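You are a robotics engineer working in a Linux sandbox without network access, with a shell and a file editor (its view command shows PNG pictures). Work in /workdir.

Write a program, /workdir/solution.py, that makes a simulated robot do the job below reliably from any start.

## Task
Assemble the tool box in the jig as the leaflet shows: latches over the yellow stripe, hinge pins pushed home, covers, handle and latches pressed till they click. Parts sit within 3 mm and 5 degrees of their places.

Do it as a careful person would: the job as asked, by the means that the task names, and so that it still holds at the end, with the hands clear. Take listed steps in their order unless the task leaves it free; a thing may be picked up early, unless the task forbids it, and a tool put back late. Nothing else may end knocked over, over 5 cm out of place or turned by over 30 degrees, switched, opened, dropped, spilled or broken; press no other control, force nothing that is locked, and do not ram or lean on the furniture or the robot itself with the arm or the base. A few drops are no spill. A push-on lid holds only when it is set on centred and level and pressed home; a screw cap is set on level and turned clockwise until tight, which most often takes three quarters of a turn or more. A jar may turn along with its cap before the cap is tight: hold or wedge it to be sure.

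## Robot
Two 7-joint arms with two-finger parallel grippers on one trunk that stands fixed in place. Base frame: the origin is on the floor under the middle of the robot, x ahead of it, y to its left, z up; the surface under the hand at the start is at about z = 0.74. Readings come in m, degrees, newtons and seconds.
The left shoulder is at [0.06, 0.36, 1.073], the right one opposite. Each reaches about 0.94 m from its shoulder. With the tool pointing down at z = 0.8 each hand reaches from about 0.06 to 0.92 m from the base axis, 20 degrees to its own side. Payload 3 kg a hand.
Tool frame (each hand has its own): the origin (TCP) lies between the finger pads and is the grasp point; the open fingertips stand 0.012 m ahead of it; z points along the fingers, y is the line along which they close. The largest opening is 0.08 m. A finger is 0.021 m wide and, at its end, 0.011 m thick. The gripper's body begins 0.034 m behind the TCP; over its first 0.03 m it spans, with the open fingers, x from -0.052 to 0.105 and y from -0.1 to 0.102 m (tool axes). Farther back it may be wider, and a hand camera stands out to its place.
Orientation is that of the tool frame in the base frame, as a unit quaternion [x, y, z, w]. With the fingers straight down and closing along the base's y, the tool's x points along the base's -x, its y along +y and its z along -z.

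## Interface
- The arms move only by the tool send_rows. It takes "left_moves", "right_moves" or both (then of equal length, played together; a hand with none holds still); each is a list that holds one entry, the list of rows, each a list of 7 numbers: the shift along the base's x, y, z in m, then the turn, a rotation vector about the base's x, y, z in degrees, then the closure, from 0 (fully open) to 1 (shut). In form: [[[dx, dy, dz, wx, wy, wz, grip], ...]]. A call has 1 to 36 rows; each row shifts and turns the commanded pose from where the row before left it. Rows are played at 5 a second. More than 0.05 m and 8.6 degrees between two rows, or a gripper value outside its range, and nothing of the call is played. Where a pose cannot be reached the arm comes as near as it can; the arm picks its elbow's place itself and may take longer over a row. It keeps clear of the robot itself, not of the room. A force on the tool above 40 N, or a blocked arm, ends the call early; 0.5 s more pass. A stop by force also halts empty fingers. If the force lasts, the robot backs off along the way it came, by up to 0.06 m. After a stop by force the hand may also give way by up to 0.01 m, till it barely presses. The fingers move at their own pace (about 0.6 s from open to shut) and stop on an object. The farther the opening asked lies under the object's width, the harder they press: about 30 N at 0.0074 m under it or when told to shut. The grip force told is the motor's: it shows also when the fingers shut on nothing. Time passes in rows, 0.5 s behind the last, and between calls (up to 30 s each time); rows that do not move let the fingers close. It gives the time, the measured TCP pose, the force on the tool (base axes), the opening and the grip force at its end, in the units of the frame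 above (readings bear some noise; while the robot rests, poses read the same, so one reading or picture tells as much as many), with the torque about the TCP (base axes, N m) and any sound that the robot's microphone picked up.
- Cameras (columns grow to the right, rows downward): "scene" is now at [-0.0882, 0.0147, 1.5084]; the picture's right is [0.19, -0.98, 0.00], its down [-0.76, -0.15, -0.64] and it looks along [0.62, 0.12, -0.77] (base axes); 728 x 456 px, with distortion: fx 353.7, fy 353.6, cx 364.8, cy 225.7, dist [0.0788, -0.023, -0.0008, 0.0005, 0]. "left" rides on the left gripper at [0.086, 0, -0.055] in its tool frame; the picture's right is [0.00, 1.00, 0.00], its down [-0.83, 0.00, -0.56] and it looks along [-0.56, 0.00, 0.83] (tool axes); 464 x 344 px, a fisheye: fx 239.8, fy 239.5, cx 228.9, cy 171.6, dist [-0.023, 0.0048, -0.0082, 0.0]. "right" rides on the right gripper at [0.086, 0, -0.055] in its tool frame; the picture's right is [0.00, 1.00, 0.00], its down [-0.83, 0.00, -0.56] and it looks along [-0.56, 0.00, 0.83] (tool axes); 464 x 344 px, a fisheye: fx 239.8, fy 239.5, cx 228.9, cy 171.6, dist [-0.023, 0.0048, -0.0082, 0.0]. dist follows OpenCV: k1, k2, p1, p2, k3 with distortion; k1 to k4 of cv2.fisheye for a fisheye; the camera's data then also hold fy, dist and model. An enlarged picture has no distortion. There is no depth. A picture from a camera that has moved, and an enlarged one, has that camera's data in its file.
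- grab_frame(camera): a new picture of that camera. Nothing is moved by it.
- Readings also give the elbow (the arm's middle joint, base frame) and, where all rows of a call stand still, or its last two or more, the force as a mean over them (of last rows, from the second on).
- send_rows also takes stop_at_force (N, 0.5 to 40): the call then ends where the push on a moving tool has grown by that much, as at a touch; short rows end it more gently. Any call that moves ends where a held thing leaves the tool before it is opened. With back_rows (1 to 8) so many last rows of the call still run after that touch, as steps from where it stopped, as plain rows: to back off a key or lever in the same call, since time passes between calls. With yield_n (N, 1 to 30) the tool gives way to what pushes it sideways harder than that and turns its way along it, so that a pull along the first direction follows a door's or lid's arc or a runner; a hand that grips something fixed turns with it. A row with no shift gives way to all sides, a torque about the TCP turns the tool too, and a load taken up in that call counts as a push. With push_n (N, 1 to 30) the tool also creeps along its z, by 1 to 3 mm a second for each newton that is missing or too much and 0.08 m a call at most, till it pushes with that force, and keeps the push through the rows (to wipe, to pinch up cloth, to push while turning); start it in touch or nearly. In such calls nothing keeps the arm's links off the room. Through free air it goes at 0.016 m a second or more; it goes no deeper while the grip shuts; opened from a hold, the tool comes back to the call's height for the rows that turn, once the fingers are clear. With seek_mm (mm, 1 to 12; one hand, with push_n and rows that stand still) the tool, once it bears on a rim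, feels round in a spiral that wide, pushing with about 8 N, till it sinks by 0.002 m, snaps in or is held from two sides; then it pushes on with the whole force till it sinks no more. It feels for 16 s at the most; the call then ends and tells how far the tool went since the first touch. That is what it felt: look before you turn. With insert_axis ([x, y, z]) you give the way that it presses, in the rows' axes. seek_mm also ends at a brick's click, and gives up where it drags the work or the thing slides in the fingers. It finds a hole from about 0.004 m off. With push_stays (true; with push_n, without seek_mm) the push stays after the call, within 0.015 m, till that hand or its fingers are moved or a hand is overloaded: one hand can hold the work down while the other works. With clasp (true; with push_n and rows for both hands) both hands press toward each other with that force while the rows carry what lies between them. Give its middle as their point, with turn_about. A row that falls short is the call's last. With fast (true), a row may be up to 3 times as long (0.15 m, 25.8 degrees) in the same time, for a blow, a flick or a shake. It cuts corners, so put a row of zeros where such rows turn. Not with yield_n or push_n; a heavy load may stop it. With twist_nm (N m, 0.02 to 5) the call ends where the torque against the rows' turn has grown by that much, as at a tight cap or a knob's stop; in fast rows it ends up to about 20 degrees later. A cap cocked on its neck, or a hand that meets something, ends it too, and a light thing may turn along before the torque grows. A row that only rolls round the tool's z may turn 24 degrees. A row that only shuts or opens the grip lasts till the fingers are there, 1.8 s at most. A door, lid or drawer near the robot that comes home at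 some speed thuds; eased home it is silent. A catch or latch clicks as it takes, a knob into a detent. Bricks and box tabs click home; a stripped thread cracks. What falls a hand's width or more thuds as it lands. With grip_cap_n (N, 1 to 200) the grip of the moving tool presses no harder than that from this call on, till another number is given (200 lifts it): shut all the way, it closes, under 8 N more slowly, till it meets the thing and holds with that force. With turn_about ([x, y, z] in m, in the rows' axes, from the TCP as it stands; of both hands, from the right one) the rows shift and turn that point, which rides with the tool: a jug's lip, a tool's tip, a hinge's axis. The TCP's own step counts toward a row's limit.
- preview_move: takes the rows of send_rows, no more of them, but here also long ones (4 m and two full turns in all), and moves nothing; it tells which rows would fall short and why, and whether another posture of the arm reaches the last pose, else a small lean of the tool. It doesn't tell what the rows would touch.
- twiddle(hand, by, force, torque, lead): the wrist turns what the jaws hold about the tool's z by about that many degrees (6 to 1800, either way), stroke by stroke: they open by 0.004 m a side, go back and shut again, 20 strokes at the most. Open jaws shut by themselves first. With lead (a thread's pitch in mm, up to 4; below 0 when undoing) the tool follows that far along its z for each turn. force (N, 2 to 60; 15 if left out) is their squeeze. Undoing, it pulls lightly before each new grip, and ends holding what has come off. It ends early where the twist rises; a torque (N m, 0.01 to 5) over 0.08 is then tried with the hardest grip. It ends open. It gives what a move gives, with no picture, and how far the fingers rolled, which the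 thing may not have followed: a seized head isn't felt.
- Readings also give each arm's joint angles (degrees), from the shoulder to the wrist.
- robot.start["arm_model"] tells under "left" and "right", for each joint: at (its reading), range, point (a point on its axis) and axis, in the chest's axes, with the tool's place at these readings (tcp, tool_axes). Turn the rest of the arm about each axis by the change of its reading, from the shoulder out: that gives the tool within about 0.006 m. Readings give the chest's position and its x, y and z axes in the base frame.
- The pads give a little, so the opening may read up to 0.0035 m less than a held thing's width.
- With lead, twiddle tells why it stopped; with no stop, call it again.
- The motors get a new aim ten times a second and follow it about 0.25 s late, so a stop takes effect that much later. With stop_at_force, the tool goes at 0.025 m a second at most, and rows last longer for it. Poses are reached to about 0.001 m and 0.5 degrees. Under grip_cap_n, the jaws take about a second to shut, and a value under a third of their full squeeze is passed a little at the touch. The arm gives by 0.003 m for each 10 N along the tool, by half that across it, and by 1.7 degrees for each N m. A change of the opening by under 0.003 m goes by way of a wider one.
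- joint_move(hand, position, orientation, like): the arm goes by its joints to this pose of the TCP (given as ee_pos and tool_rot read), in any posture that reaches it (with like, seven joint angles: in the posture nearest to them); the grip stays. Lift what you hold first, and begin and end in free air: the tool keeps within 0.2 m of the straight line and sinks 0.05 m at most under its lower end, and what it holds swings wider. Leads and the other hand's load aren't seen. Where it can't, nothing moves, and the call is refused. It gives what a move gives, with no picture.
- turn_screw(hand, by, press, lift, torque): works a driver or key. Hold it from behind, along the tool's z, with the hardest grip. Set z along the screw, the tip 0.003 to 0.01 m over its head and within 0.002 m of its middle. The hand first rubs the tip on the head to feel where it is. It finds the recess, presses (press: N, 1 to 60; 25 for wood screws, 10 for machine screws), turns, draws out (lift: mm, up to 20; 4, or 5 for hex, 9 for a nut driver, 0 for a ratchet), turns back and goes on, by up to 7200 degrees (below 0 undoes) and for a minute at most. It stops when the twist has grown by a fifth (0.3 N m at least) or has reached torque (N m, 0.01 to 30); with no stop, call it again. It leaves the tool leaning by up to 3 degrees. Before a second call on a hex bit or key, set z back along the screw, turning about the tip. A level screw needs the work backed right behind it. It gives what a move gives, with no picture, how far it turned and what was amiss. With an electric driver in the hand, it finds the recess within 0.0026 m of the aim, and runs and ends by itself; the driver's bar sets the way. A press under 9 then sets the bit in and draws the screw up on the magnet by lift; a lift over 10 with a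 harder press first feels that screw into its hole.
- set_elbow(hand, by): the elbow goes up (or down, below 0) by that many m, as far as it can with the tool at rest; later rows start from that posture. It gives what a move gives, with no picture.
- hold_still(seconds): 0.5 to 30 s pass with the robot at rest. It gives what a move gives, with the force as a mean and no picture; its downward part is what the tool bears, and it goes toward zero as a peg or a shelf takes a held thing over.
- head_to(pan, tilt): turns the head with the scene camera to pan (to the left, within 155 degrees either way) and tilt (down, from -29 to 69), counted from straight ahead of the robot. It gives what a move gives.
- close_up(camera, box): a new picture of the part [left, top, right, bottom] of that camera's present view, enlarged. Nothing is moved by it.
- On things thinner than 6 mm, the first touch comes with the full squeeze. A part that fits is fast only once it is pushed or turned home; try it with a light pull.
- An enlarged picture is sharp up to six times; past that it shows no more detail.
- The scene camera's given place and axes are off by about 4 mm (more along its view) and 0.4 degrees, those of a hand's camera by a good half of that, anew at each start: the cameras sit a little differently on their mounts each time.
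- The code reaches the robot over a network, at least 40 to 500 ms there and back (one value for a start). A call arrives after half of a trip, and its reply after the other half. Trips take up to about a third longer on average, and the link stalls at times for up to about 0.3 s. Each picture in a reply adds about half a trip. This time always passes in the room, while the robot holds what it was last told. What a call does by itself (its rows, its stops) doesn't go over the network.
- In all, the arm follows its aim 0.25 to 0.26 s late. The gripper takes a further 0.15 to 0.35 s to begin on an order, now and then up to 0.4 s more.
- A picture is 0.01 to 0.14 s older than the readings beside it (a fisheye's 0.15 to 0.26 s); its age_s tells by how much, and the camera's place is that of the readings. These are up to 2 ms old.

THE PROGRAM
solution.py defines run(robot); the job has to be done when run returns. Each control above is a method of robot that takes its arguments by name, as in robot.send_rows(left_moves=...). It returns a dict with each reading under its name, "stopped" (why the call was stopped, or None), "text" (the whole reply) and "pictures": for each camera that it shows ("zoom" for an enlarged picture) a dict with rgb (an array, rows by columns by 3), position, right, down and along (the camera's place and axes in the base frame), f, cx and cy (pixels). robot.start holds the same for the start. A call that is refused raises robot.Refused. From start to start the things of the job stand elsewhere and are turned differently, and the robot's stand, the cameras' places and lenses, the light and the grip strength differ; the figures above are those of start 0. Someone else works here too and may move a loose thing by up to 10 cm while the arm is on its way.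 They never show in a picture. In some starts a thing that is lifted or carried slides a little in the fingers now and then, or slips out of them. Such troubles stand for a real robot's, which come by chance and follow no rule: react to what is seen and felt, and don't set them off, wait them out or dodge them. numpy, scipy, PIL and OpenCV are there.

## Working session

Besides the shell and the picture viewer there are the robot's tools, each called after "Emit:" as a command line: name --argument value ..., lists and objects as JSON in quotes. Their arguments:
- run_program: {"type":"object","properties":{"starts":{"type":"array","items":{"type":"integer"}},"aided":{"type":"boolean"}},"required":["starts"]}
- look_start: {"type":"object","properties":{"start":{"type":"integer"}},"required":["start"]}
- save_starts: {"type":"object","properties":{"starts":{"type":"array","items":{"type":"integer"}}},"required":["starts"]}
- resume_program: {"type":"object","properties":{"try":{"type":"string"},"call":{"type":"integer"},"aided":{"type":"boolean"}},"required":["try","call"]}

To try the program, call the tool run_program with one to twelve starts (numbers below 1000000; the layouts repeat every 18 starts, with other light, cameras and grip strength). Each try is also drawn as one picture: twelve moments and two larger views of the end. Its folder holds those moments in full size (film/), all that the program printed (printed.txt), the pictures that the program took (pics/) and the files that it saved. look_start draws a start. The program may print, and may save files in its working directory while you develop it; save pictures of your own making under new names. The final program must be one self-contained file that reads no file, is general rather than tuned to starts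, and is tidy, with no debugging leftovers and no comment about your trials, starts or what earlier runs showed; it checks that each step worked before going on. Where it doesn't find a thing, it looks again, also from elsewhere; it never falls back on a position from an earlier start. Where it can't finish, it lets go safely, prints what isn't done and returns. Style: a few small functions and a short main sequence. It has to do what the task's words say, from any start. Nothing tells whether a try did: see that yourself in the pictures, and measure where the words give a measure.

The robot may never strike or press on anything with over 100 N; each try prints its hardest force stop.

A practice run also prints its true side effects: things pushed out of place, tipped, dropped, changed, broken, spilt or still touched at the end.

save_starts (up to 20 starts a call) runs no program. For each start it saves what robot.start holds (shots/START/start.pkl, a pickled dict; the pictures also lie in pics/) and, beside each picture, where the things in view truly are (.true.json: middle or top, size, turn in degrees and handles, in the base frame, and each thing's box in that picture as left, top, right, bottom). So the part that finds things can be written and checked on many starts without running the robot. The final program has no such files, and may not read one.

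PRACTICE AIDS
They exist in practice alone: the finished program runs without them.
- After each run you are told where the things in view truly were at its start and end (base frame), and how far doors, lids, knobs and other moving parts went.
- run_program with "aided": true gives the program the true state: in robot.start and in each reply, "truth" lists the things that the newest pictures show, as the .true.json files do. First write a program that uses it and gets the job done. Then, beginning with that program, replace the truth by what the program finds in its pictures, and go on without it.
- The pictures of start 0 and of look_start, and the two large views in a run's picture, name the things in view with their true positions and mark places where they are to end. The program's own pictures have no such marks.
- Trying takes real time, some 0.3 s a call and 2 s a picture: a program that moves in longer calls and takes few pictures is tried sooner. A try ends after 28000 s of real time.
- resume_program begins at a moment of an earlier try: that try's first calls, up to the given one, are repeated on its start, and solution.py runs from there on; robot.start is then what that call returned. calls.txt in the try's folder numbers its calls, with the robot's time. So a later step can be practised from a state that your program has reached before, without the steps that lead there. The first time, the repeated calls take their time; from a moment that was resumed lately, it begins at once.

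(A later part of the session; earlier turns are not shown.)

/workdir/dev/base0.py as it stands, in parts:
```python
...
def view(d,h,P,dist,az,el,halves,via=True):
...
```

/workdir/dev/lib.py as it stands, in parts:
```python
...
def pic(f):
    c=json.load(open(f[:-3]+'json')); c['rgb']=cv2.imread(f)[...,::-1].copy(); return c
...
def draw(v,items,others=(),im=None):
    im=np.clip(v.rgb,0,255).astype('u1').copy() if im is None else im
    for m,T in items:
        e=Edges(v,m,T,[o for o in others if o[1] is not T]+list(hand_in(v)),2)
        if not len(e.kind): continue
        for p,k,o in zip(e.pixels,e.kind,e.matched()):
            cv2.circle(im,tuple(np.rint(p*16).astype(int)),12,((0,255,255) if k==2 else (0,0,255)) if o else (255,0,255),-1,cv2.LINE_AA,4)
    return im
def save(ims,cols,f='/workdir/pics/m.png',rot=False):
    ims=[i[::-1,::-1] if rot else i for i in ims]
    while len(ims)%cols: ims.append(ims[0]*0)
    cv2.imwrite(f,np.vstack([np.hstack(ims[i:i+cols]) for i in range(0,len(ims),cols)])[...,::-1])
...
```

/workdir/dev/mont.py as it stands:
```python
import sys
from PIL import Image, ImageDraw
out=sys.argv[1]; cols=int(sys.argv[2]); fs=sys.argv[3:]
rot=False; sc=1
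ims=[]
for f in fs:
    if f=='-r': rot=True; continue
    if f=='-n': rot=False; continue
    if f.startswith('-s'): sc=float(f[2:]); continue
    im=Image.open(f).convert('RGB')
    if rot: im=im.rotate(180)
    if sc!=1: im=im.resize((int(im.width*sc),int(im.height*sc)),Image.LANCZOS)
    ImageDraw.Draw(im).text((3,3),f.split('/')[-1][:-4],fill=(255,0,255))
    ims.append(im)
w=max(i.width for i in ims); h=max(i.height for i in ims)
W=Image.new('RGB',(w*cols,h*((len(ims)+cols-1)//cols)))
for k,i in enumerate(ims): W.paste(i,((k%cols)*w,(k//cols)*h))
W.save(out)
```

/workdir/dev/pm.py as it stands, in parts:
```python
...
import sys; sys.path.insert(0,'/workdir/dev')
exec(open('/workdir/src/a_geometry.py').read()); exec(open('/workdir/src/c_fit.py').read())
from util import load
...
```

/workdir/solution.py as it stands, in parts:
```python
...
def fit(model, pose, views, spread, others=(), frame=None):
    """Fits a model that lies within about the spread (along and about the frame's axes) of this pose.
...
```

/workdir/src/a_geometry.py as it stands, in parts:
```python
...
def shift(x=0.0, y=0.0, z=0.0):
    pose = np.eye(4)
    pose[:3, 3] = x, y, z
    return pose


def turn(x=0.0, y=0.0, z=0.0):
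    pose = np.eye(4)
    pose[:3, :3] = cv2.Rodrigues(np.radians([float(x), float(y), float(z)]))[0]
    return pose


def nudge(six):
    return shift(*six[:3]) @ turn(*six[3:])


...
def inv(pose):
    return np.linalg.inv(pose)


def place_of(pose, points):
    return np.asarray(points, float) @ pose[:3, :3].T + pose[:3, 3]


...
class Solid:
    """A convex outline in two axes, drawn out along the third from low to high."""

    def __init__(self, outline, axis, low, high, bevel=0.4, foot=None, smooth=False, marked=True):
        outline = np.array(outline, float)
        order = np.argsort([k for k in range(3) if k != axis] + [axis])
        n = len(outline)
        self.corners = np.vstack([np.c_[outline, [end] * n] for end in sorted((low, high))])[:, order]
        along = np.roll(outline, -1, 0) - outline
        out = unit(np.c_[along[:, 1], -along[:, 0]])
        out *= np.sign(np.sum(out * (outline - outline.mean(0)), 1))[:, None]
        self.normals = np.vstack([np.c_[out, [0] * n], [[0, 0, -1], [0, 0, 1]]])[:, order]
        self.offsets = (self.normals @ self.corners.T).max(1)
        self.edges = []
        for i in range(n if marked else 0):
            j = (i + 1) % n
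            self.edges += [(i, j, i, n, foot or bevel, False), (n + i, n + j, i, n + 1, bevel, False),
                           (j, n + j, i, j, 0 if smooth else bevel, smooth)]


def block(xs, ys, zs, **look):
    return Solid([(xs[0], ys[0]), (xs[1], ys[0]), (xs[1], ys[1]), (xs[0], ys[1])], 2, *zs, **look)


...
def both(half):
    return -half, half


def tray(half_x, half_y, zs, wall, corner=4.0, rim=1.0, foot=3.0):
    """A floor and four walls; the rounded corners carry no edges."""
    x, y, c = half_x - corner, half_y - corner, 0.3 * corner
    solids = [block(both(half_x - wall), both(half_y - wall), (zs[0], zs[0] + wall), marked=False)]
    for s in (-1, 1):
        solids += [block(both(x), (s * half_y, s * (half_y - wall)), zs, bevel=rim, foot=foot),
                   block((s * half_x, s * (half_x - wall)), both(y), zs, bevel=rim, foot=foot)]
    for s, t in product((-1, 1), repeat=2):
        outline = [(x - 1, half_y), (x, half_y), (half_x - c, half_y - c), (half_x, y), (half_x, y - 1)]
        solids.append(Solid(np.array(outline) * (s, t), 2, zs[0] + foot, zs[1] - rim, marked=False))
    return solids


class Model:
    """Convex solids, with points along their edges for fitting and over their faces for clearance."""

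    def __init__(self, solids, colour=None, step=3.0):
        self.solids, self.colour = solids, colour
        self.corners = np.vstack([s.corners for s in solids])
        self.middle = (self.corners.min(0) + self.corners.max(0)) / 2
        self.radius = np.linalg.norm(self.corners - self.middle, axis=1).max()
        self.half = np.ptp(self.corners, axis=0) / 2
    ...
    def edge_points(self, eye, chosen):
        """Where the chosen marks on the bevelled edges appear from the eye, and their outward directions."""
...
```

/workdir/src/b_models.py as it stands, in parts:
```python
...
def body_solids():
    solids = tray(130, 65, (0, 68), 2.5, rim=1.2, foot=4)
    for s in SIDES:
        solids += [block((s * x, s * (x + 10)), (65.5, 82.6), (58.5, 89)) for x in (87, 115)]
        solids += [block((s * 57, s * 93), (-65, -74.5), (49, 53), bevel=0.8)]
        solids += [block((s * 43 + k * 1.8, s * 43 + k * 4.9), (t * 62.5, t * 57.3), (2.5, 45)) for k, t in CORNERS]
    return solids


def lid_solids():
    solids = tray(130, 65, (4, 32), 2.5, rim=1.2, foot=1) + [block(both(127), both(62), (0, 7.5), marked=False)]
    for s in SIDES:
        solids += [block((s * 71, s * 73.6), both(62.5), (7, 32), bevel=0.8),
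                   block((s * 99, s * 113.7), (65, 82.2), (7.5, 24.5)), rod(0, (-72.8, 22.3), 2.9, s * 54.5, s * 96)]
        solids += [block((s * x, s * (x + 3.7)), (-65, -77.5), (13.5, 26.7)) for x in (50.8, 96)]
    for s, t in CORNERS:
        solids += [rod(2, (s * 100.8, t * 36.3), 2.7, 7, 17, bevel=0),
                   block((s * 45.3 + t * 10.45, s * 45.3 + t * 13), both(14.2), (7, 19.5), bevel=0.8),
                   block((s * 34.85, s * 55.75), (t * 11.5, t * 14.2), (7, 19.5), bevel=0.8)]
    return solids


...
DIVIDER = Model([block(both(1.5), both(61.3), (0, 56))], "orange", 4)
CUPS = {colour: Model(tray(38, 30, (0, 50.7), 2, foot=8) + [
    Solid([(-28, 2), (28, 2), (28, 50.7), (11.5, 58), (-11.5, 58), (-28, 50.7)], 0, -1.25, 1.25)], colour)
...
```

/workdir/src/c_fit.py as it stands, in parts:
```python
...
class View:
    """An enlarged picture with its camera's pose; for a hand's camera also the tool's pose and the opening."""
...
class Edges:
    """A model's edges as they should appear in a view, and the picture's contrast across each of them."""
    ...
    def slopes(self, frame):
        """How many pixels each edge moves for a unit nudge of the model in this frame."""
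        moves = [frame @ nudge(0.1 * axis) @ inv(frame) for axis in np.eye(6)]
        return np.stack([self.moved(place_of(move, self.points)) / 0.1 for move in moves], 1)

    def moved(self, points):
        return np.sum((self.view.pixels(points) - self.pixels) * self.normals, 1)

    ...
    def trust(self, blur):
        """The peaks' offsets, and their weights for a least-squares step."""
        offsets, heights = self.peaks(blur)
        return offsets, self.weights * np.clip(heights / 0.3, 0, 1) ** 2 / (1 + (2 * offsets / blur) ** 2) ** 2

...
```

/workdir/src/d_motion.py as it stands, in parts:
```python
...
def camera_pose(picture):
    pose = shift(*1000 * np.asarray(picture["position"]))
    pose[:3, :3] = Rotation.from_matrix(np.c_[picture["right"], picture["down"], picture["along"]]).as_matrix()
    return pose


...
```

View /workdir/pics/m.png

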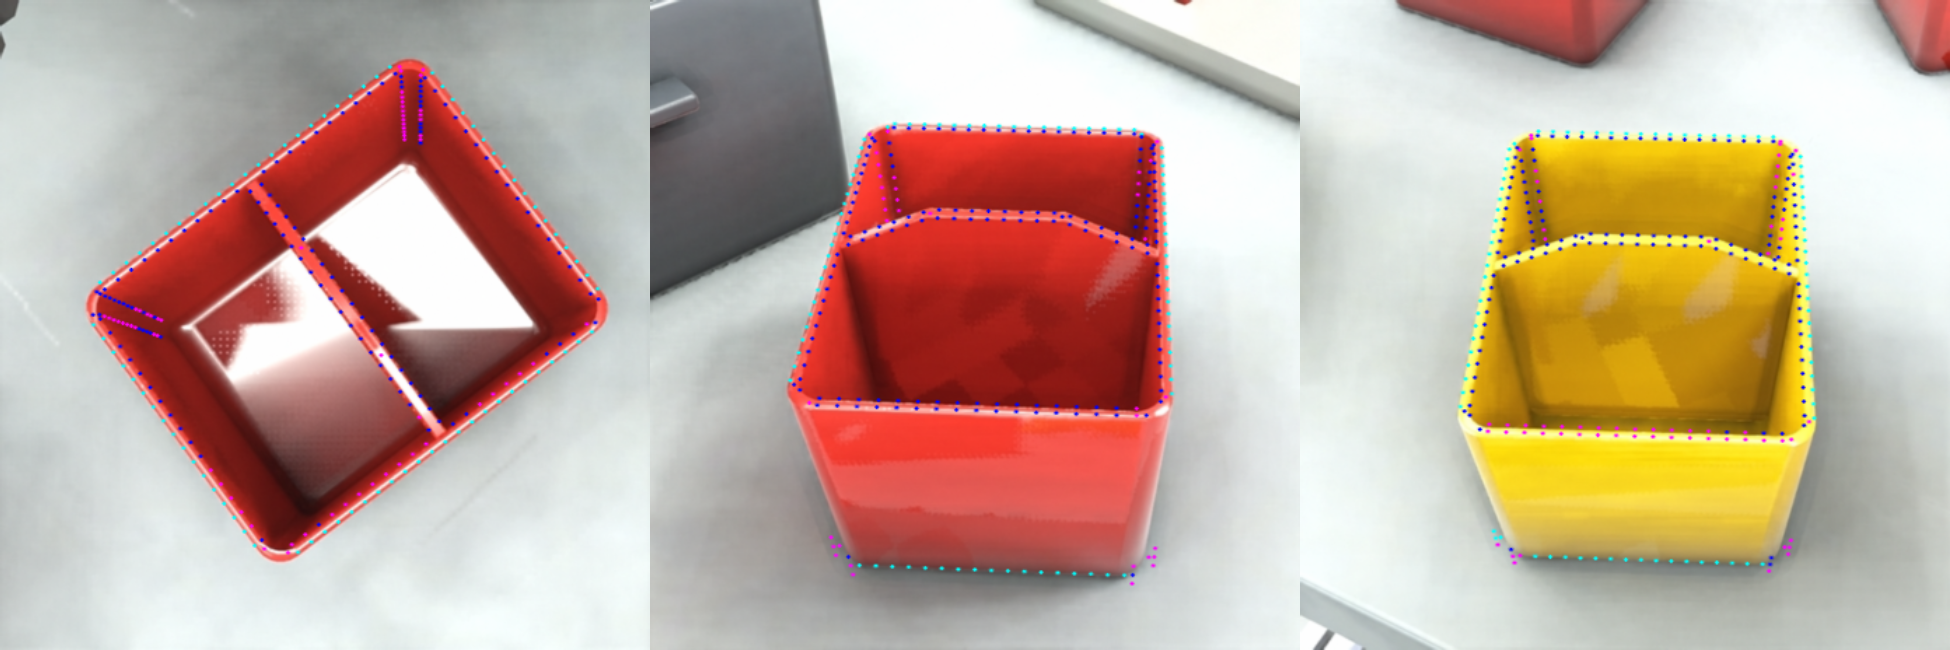

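```bash
cd /workdir; python - <<'EOF'
s=open('src/a_geometry.py').read()
i=s.index("def tray("); j=s.index("class Model")
s=s[:i]+'''def tray(half_x, half_y, zs, wall, taper=0.0, rim=1.0, foot=1.0):
    """A floor and four walls that lean out by the taper. Only the walls' long edges are marked."""
    def profile(half, s):
        return [(s * (half - inset), z) for inset, z in
                ((taper, zs[0]), (taper + wall, zs[0]), (wall, zs[1]), (0, zs[1]))]
    solids = [block(both(half_x - taper - wall), both(half_y - taper - wall), (zs[0], zs[0] + wall), marked=False)]
    for s, (axis, length, half) in product((-1, 1), ((0, half_x, half_y), (1, half_y, half_x))):
        solids.append(Solid(profile(half, s), axis, *both(length - wall - taper), bevel=rim))
        solids[-1].edges = [(*edge[:4], foot if k == 3 else rim, False) for k, edge in enumerate(solids[-1].edges[2::3]) if k]
    for s, t in product((-1, 1), repeat=2):
        x, y = half_x - wall - taper, half_y - wall - taper
        solids.append(Solid(np.array([(x - 1, y + wall), (x + wall, y - 1), (x, y - 1), (x - 1, y)]) * (s, t), 2, *zs,
                            marked=False))
    return solids


'''+s[j:]
s=s.replace("bevel=0.4, foot=None, smooth","bevel=0.4, smooth").replace("(i, j, i, n, foot or bevel, False)","(i, j, i, n, bevel, False)")
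open('src/a_geometry.py','w').write(s)
EOF
cat > /tmp/v.py <<'EOF'
exec(open('/workdir/dev/lib.py').read())
def hv(n,run=5):
    p=pic(f'runs/00{run}_start0/pics/{n:03d}_zoom.png')
    T=shift(-1.75,1.4,1.25)@camera_pose(p)@nudge(np.array([1.8,-1.2,-0.2,0,-0.05,-0.2])) if run==5 else shift(.1,.25,0)@camera_pose(p)@nudge(np.array([2.2,-0.2,1.1,-0.15,0.05,0.14]))
    return View(p,T)
def tune(make,q0,names,views,T):
    q=np.array(q0,float)
    for it in range(4):
        m=make(*q); r=fit(m,T,views,(1,1,.05,.05,.05,1)); T=r.pose
        E=[Edges(v,m,T,[],2) for v in views]; A=[];b=[]
        ms=[make(*(q+0.2*d)) for d in np.eye(len(q))]
        for e in E:
            if len(e.kind)<6: continue
            off,w=e.trust(3.0*max(1,e.scale/4)); eye=place_of(inv(T),e.view.pose[:3,3])
            if any(len(x.marks)!=len(m.marks) for x in ms): print('count changed'); q+=0.13; A=[];break
            J=np.stack([e.moved(place_of(T,x.edge_points(eye,e.chosen)[0]))/0.2 for x in ms],1)
            J=np.c_[J,e.slopes(T)[:,[0,1,5]]]; w=np.sqrt(w)/max(1,e.scale/3)
            A.append(J*w[:,None]); b.append(off*w)
        if not A: continue
        A=np.vstack(A+[0.7*np.eye(len(q)+3)]); b=np.concatenate(b+[np.zeros(len(q)+3)])
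        q+=np.linalg.lstsq(A,b,rcond=None)[0][:len(q)]
    print(dict(zip(names.split(),q.round(2).tolist())),np.array(r[1:]))
    return [draw(v,[(m,T)]) for v in views]
def cup(hx,hy,h,taper,w,top): return Model(tray(hx,hy,(0,h),w,taper,0.8,1)+[Solid([(-26,2),(26,2),(28,h),(11.5,top),(-11.5,top),(-28,h)],0,-1.25,1.25)],'red')
ims=tune(cup,[38,30,50.7,2,2,58],'hx hy h taper w top',[hv(38),hv(43)],shift(584,392,740)@turn(z=-51))
rest=body_solids()[9:]
def body(hx,hy,h,taper,w): return Model(tray(hx,hy,(0,h),w,taper,1,1)+rest,'dark',4)
ims+=tune(body,[130,65,68,1,2.5],'hx hy h taper w',[hv(n) for n in(6,11,16,22,27,33)],shift(753,480,740)@turn(z=-99)@shift(y=-4))[:2]
save(ims,4,rot=True)
EOF
sed -i 's/tray(130, 65, (0, 68), 2.5, rim=1.2, foot=4)/tray(130, 65, (0, 68), 2.5, 1)/; s/tray(130, 65, (4, 32), 2.5, rim=1.2, foot=1)/tray(130, 65, (4, 32), 2.5)/; s/tray(38, 30, (0, 50.7), 2, foot=8)/tray(38, 30, (0, 50.7), 2, 2)/' src/b_models.py; python /tmp/v.py; python dev/mont.py pics/m2.png 10 -r -s0.4 runs/004_start0/pics/*zoom.png
```

```text
count changed
count changed
{'hx': 38.25, 'hy': 30.23, 'h': 50.44, 'taper': 2.96, 'w': 1.98, 'top': 58.5} [0.84 0.85]
{'hx': 130.16, 'hy': 64.01, 'h': 69.04, 'taper': 1.41, 'w': 1.54} [0.89 0.75]
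```

View /workdir/pics/m.png

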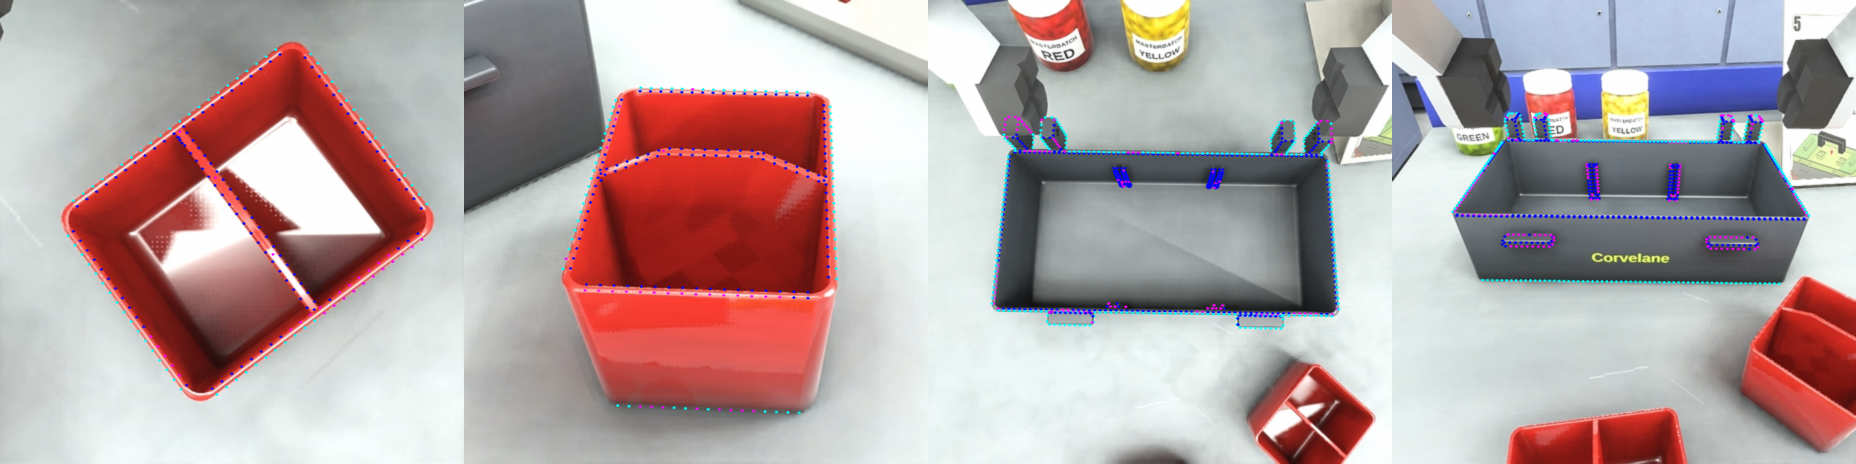

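View /workdir/pics/m2.png

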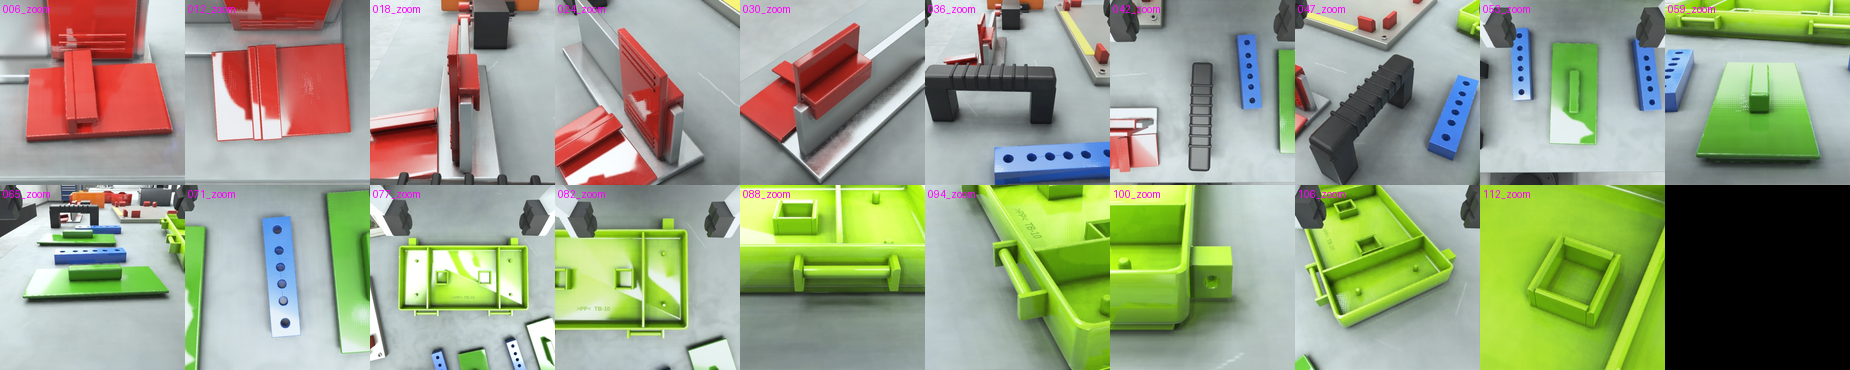

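```bash
cd /workdir; ls; ls src dev runs; wc -l src/*.py
```

```text
dev
pics
runs
shots
solution.py
src
start0
tr.py
dev:
ba.py
base0.py
build.py
lib.py
mont.py
mount.py
pm.py
util.py
x_collect.py
x_common.py

runs:
002_start0
003_start0
004_start0
005_start0
006_start0
007_start0
008_start0
009_start0
009_start1
009_start2
009_start3
009_start4
009_start5
009_start6
009_start7
009_start8

src:
a_geometry.py
b_models.py
c_fit.py
d_motion.py
e_find.py
  185 src/a_geometry.py
   69 src/b_models.py
  177 src/c_fit.py
  119 src/d_motion.py
  113 src/e_find.py
  663 total
```

```bash
cd /workdir; cat src/a_geometry.py src/b_models.py
```

```text
"""Assembles the small tool box in its jig. Lengths are in mm and angles in degrees throughout.

Every part has a measured model. The head camera finds the parts by colour and outline; the hand
cameras then fit the models' edges, on the table, between the fingers and at their place in the box.
"""
from collections import namedtuple
from functools import lru_cache
from itertools import product

import cv2
import numpy as np
from scipy.optimize import least_squares
from scipy.spatial.transform import Rotation

# ---------------------------------------------------------------- poses (4 x 4 matrices)


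def shift(x=0.0, y=0.0, z=0.0):
    pose = np.eye(4)
    pose[:3, 3] = x, y, z
    return pose


def turn(x=0.0, y=0.0, z=0.0):
    pose = np.eye(4)
    pose[:3, :3] = cv2.Rodrigues(np.radians([float(x), float(y), float(z)]))[0]
    return pose


def nudge(six):
    return shift(*six[:3]) @ turn(*six[3:])


def six_of(pose):
    return np.r_[pose[:3, 3], Rotation.from_matrix(pose[:3, :3]).as_rotvec(degrees=True)]


def inv(pose):
    return np.linalg.inv(pose)


def place_of(pose, points):
    return np.asarray(points, float) @ pose[:3, :3].T + pose[:3, 3]


def unit(v):
    return v / (np.linalg.norm(v, axis=-1, keepdims=True) + 1e-12)


def apart(pose, other, point=(0, 0, 0)):
    """The distance between two poses at this point, and the angle between them."""
    return (np.linalg.norm(place_of(pose, point) - place_of(other, point)),
            np.linalg.norm(six_of(inv(pose) @ other)[3:]))


def yaw_of(pose):
    return np.degrees(np.arctan2(pose[1, 0], pose[0, 0]))


def wrap(angle):
    return (angle + 180) % 360 - 180


# ---------------------------------------------------------------- models


class Solid:
    """A convex outline in two axes, drawn out along the third from low to high."""

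    def __init__(self, outline, axis, low, high, bevel=0.4, smooth=False, marked=True):
        outline = np.array(outline, float)
        order = np.argsort([k for k in range(3) if k != axis] + [axis])
        n = len(outline)
        self.corners = np.vstack([np.c_[outline, [end] * n] for end in sorted((low, high))])[:, order]
        along = np.roll(outline, -1, 0) - outline
        out = unit(np.c_[along[:, 1], -along[:, 0]])
        out *= np.sign(np.sum(out * (outline - outline.mean(0)), 1))[:, None]
        self.normals = np.vstack([np.c_[out, [0] * n], [[0, 0, -1], [0, 0, 1]]])[:, order]
        self.offsets = (self.normals @ self.corners.T).max(1)
        self.edges = []
        for i in range(n if marked else 0):
            j = (i + 1) % n
            self.edges += [(i, j, i, n, bevel, False), (n + i, n + j, i, n + 1, bevel, False),
                           (j, n + j, i, j, 0 if smooth else bevel, smooth)]


def block(xs, ys, zs, **look):
    return Solid([(xs[0], ys[0]), (xs[1], ys[0]), (xs[1], ys[1]), (xs[0], ys[1])], 2, *zs, **look)


def rod(axis, centre, radius, low, high, **look):
    angles = np.arange(16) * np.pi / 8
    outline = np.array(centre) + radius * np.c_[np.cos(angles), np.sin(angles)]
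    return Solid(outline, axis, low, high, smooth=True, **look)


def both(half):
    return -half, half


def tray(half_x, half_y, zs, wall, taper=0.0, rim=1.0, foot=1.0):
    """A floor and four walls that lean out by the taper. Only the walls' long edges are marked."""
    def profile(half, s):
        return [(s * (half - inset), z) for inset, z in
                ((taper, zs[0]), (taper + wall, zs[0]), (wall, zs[1]), (0, zs[1]))]
    solids = [block(both(half_x - taper - wall), both(half_y - taper - wall), (zs[0], zs[0] + wall), marked=False)]
    for s, (axis, length, half) in product((-1, 1), ((0, half_x, half_y), (1, half_y, half_x))):
        solids.append(Solid(profile(half, s), axis, *both(length - wall - taper), bevel=rim))
        solids[-1].edges = [(*edge[:4], foot if k == 3 else rim, False) for k, edge in enumerate(solids[-1].edges[2::3]) if k]
    for s, t in product((-1, 1), repeat=2):
        x, y = half_x - wall - taper, half_y - wall - taper
        solids.append(Solid(np.array([(x - 1, y + wall), (x + wall, y - 1), (x, y - 1), (x - 1, y)]) * (s, t), 2, *zs,
                            marked=False))
    return solids


class Model:
    """Convex solids, with points along their edges for fitting and over their faces for clearance."""

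    def __init__(self, solids, colour=None, step=3.0):
        self.solids, self.colour = solids, colour
        self.corners = np.vstack([s.corners for s in solids])
        self.middle = (self.corners.min(0) + self.corners.max(0)) / 2
        self.radius = np.linalg.norm(self.corners - self.middle, axis=1).max()
        self.half = np.ptp(self.corners, axis=0) / 2
        self.normals = np.vstack([s.normals for s in solids])
        self.offsets = np.concatenate([s.offsets for s in solids])
        self.firsts = np.cumsum([0] + [len(s.offsets) for s in solids[:-1]])
        marks = []
        for s in solids:
            for a, b, f, g, bevel, smooth in s.edges:
                along = s.corners[b] - s.corners[a]
                count = max(1, int(np.linalg.norm(along) / step + 0.37))
                marks += [np.r_[s.corners[a] + along * (k + 0.5) / count, unit(along), s.normals[f], s.normals[g],
                                bevel, smooth] for k in range(count)]
        self.marks = np.array(marks).reshape(-1, 14)
        self.points = np.vstack([self.corners, self.marks[:, :3]])
        self.free = (self.gaps(self.marks[:, :3]) < 0.05).sum(1) < 2

    def gaps(self, points):
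        """How far each point lies outside each solid."""
        return np.maximum.reduceat(points @ self.normals.T - self.offsets, self.firsts, axis=1)

    def crossed(self, starts, ends):
        """Which of these straight lines pass through a solid."""
        above = starts @ self.normals.T - self.offsets
        rate = (ends - starts) @ self.normals.T
        at = -above / np.where(np.abs(rate) < 1e-9, 1e-9, rate)
        enter = np.maximum.reduceat(np.where(rate <= -1e-9, at, 0.0), self.firsts, axis=1)
        leave = np.minimum.reduceat(np.where(rate > -1e-9, at, 1.0), self.firsts, axis=1)
        return (np.maximum(enter, 0) < np.minimum(leave, 1)).any(1)

    def edge_points(self, eye, chosen):
        """Where the chosen marks on the bevelled edges appear from the eye, and their outward directions."""
        point, along, first, second = (self.marks[chosen, k:k + 3] for k in (0, 3, 6, 9))
        bevel, sight = self.marks[chosen, 12:13], unit(eye - point)
        out = unit(np.cross(along, sight))
        out *= np.where(np.sum(out * (first + second), 1) < 0, -1, 1)[:, None]
        facing = np.c_[np.sum(first * sight, 1), np.sum(second * sight, 1)] > 0
        outline = facing[:, 0] ^ facing[:, 1]
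        axis = point - bevel * (first + second) / (1 + np.sum(first * second, 1))[:, None]
        return axis + bevel * np.where(outline[:, None], out, unit(first + second)), out, facing.sum(1)

    def seen_from(self, eye):
        """The marks in sight, and for each whether it is a crease (0), an inner (1) or an outer outline (2)."""
        chosen = np.flatnonzero(self.free)
        _, out, faces = self.edge_points(eye, chosen)
        keep = (faces == 1) | ((faces == 2) & (self.marks[chosen, 13] == 0))
        chosen, out, faces = chosen[keep], out[keep], faces[keep]
        beside = self.marks[chosen, :3] + 0.3 * out * (faces == 1)[:, None]
        near = beside + 0.5 * unit(eye - beside)
        keep = ~self.crossed(near, eye)
        backed = self.crossed(near + 0.7 * out, near + 0.7 * out + 3 * (near - eye))
        return chosen[keep], np.where(faces == 2, 0, np.where(backed, 1, 2))[keep]


def clearance(model, pose, others, most=15.0):
    """The least gap between the model and the others, up to most."""
    for other, at in others:
        relative = inv(at) @ pose
        if np.linalg.norm(place_of(relative, model.middle) - other.middle) < model.radius + other.radius + most:
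            for solid, points in ((other, place_of(relative, model.points)), (model, place_of(inv(relative), other.points))):
                near = (np.abs(points - solid.middle) < solid.half + most).all(1)
                most = solid.gaps(points[near]).min(initial=most)
    return most


# A part's frame: x to the box's right, y to its back (the hinge), z up, the origin under its middle.
SIDES = (-1, 1)
CORNERS = list(product(SIDES, SIDES))
TABLE_Z = 740.0


def jig_blocks():
    def profile(inner, s):
        return np.array([(inner, 0), (inner + 10, 0), (inner + 10, 18), (inner + 5, 18), (inner, 13)]) * (s, 1)
    return [solid for s, t in CORNERS for solid in (Solid(profile(130.8, s), 1, t * 36, t * 58),
                                                    Solid(profile(65.85, t), 0, s * 103, s * 125))]


def body_solids():
    solids = tray(130, 65, (0, 68), 2.5, 1)
    for s in SIDES:
        solids += [block((s * x, s * (x + 10)), (65.5, 82.6), (58.5, 89)) for x in (87, 115)]
        solids += [block((s * 57, s * 93), (-65, -74.5), (49, 53), bevel=0.8)]
        solids += [block((s * 43 + k * 1.8, s * 43 + k * 4.9), (t * 62.5, t * 57.3), (2.5, 45)) for k, t in CORNERS]
    return solids


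def lid_solids():
    solids = tray(130, 65, (4, 32), 2.5) + [block(both(127), both(62), (0, 7.5), marked=False)]
    for s in SIDES:
        solids += [block((s * 71, s * 73.6), both(62.5), (7, 32), bevel=0.8),
                   block((s * 99, s * 113.7), (65, 82.2), (7.5, 24.5)), rod(0, (-72.8, 22.3), 2.9, s * 54.5, s * 96)]
        solids += [block((s * x, s * (x + 3.7)), (-65, -77.5), (13.5, 26.7)) for x in (50.8, 96)]
    for s, t in CORNERS:
        solids += [rod(2, (s * 100.8, t * 36.3), 2.7, 7, 17, bevel=0),
                   block((s * 45.3 + t * 10.45, s * 45.3 + t * 13), both(14.2), (7, 19.5), bevel=0.8),
                   block((s * 34.85, s * 55.75), (t * 11.5, t * 14.2), (7, 19.5), bevel=0.8)]
    return solids


@lru_cache(maxsize=None)
def hand_model(opening):
    finger = np.array([(0, 12), (11, 12), (26, -30), (26, -40), (0, -40)]) + (opening / 2, 0)
    palm = [(-20, -34), (20, -34), (32, -75), (32, -125), (-32, -125), (-32, -75)]
    camera = [(103, -44), (122, -73), (87, -96), (32, -96), (68, -67.5)]
    return Model([Solid(finger * (s, 1), 0, -10.5, 10.5) for s in SIDES] + [
        Solid(palm, 1, -102, 102), Solid(camera, 1, -22, 22), rod(2, (0, 0), 55, -290, -125)], step=5)


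JIG = Model(jig_blocks(), "red")
PLATE = Model([block(both(154.3), both(87.5), (-12, 0))], step=6)
STRIPE = Model([block(both(100), (-87, -72), (-1, 0.2))], "yellow")
BODY = Model(body_solids(), "dark", 4)
LID = Model(lid_solids(), "lime")
DIVIDER = Model([block(both(1.5), both(61.3), (0, 56))], "orange", 4)
CUPS = {colour: Model(tray(38, 30, (0, 50.7), 2, 2) + [
    Solid([(-28, 2), (28, 2), (28, 50.7), (11.5, 58), (-11.5, 58), (-28, 50.7)], 0, -1.25, 1.25)], colour)
    for colour in ("yellow", "red")}
HOLDER = Model([block(both(11), both(46), (0, 14), bevel=0.1)], "blue")
COVER = Model([block(both(29.5), both(64.5), (5, 7.8), bevel=1), block(both(25), both(60), (0, 5)),
               block(both(5.8), both(25.5), (7.8, 21), bevel=1.2)], "green")
HANDLE = Model([block(both(54.5), both(10.6), (34.6, 49), bevel=2.5)]
               + [block((s * 35, s * 55), both(11), (0, 34.6), bevel=1.2) for s in SIDES], "dark")
# The pin's origin is under its head and its shaft runs along x; the latch's is the top of its front face.
PIN = Model([rod(0, (0, 0), 5.5, -12, 0, bevel=1), rod(0, (0, 0), 2.1, 0, 40, bevel=1)], "red", 2)
LATCH = Model([block(both(20), ys, zs, bevel=0.6) for ys, zs in (
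    ((0, 3.7), (-59.8, 0)), ((3.7, 13.6), (-21.5, -17)), ((10.2, 13.6), (-29.7, -21.5)))], "red", 2)
PIN_BLOCK = Model([block(both(35), both(16), (0, 37))], "dark")
RACK = Model([block(both(31), both(30), (0, 4))]
             + [block((s * 22 + t * 1.8, s * 22 + t * 6), both(30), (4, 18)) for s, t in CORNERS], "dark")
RAIL = Model([block(both(64.6), both(17), (0, 5), bevel=0.6), block(both(62.5), both(2.5), (5, 45), bevel=0.6)], "grey")
LEAFLET = Model([Solid([(0, 0), (148.5, 257), (152, 255), (4, 0)], 0, -210, 210)], "pale", 12)
```

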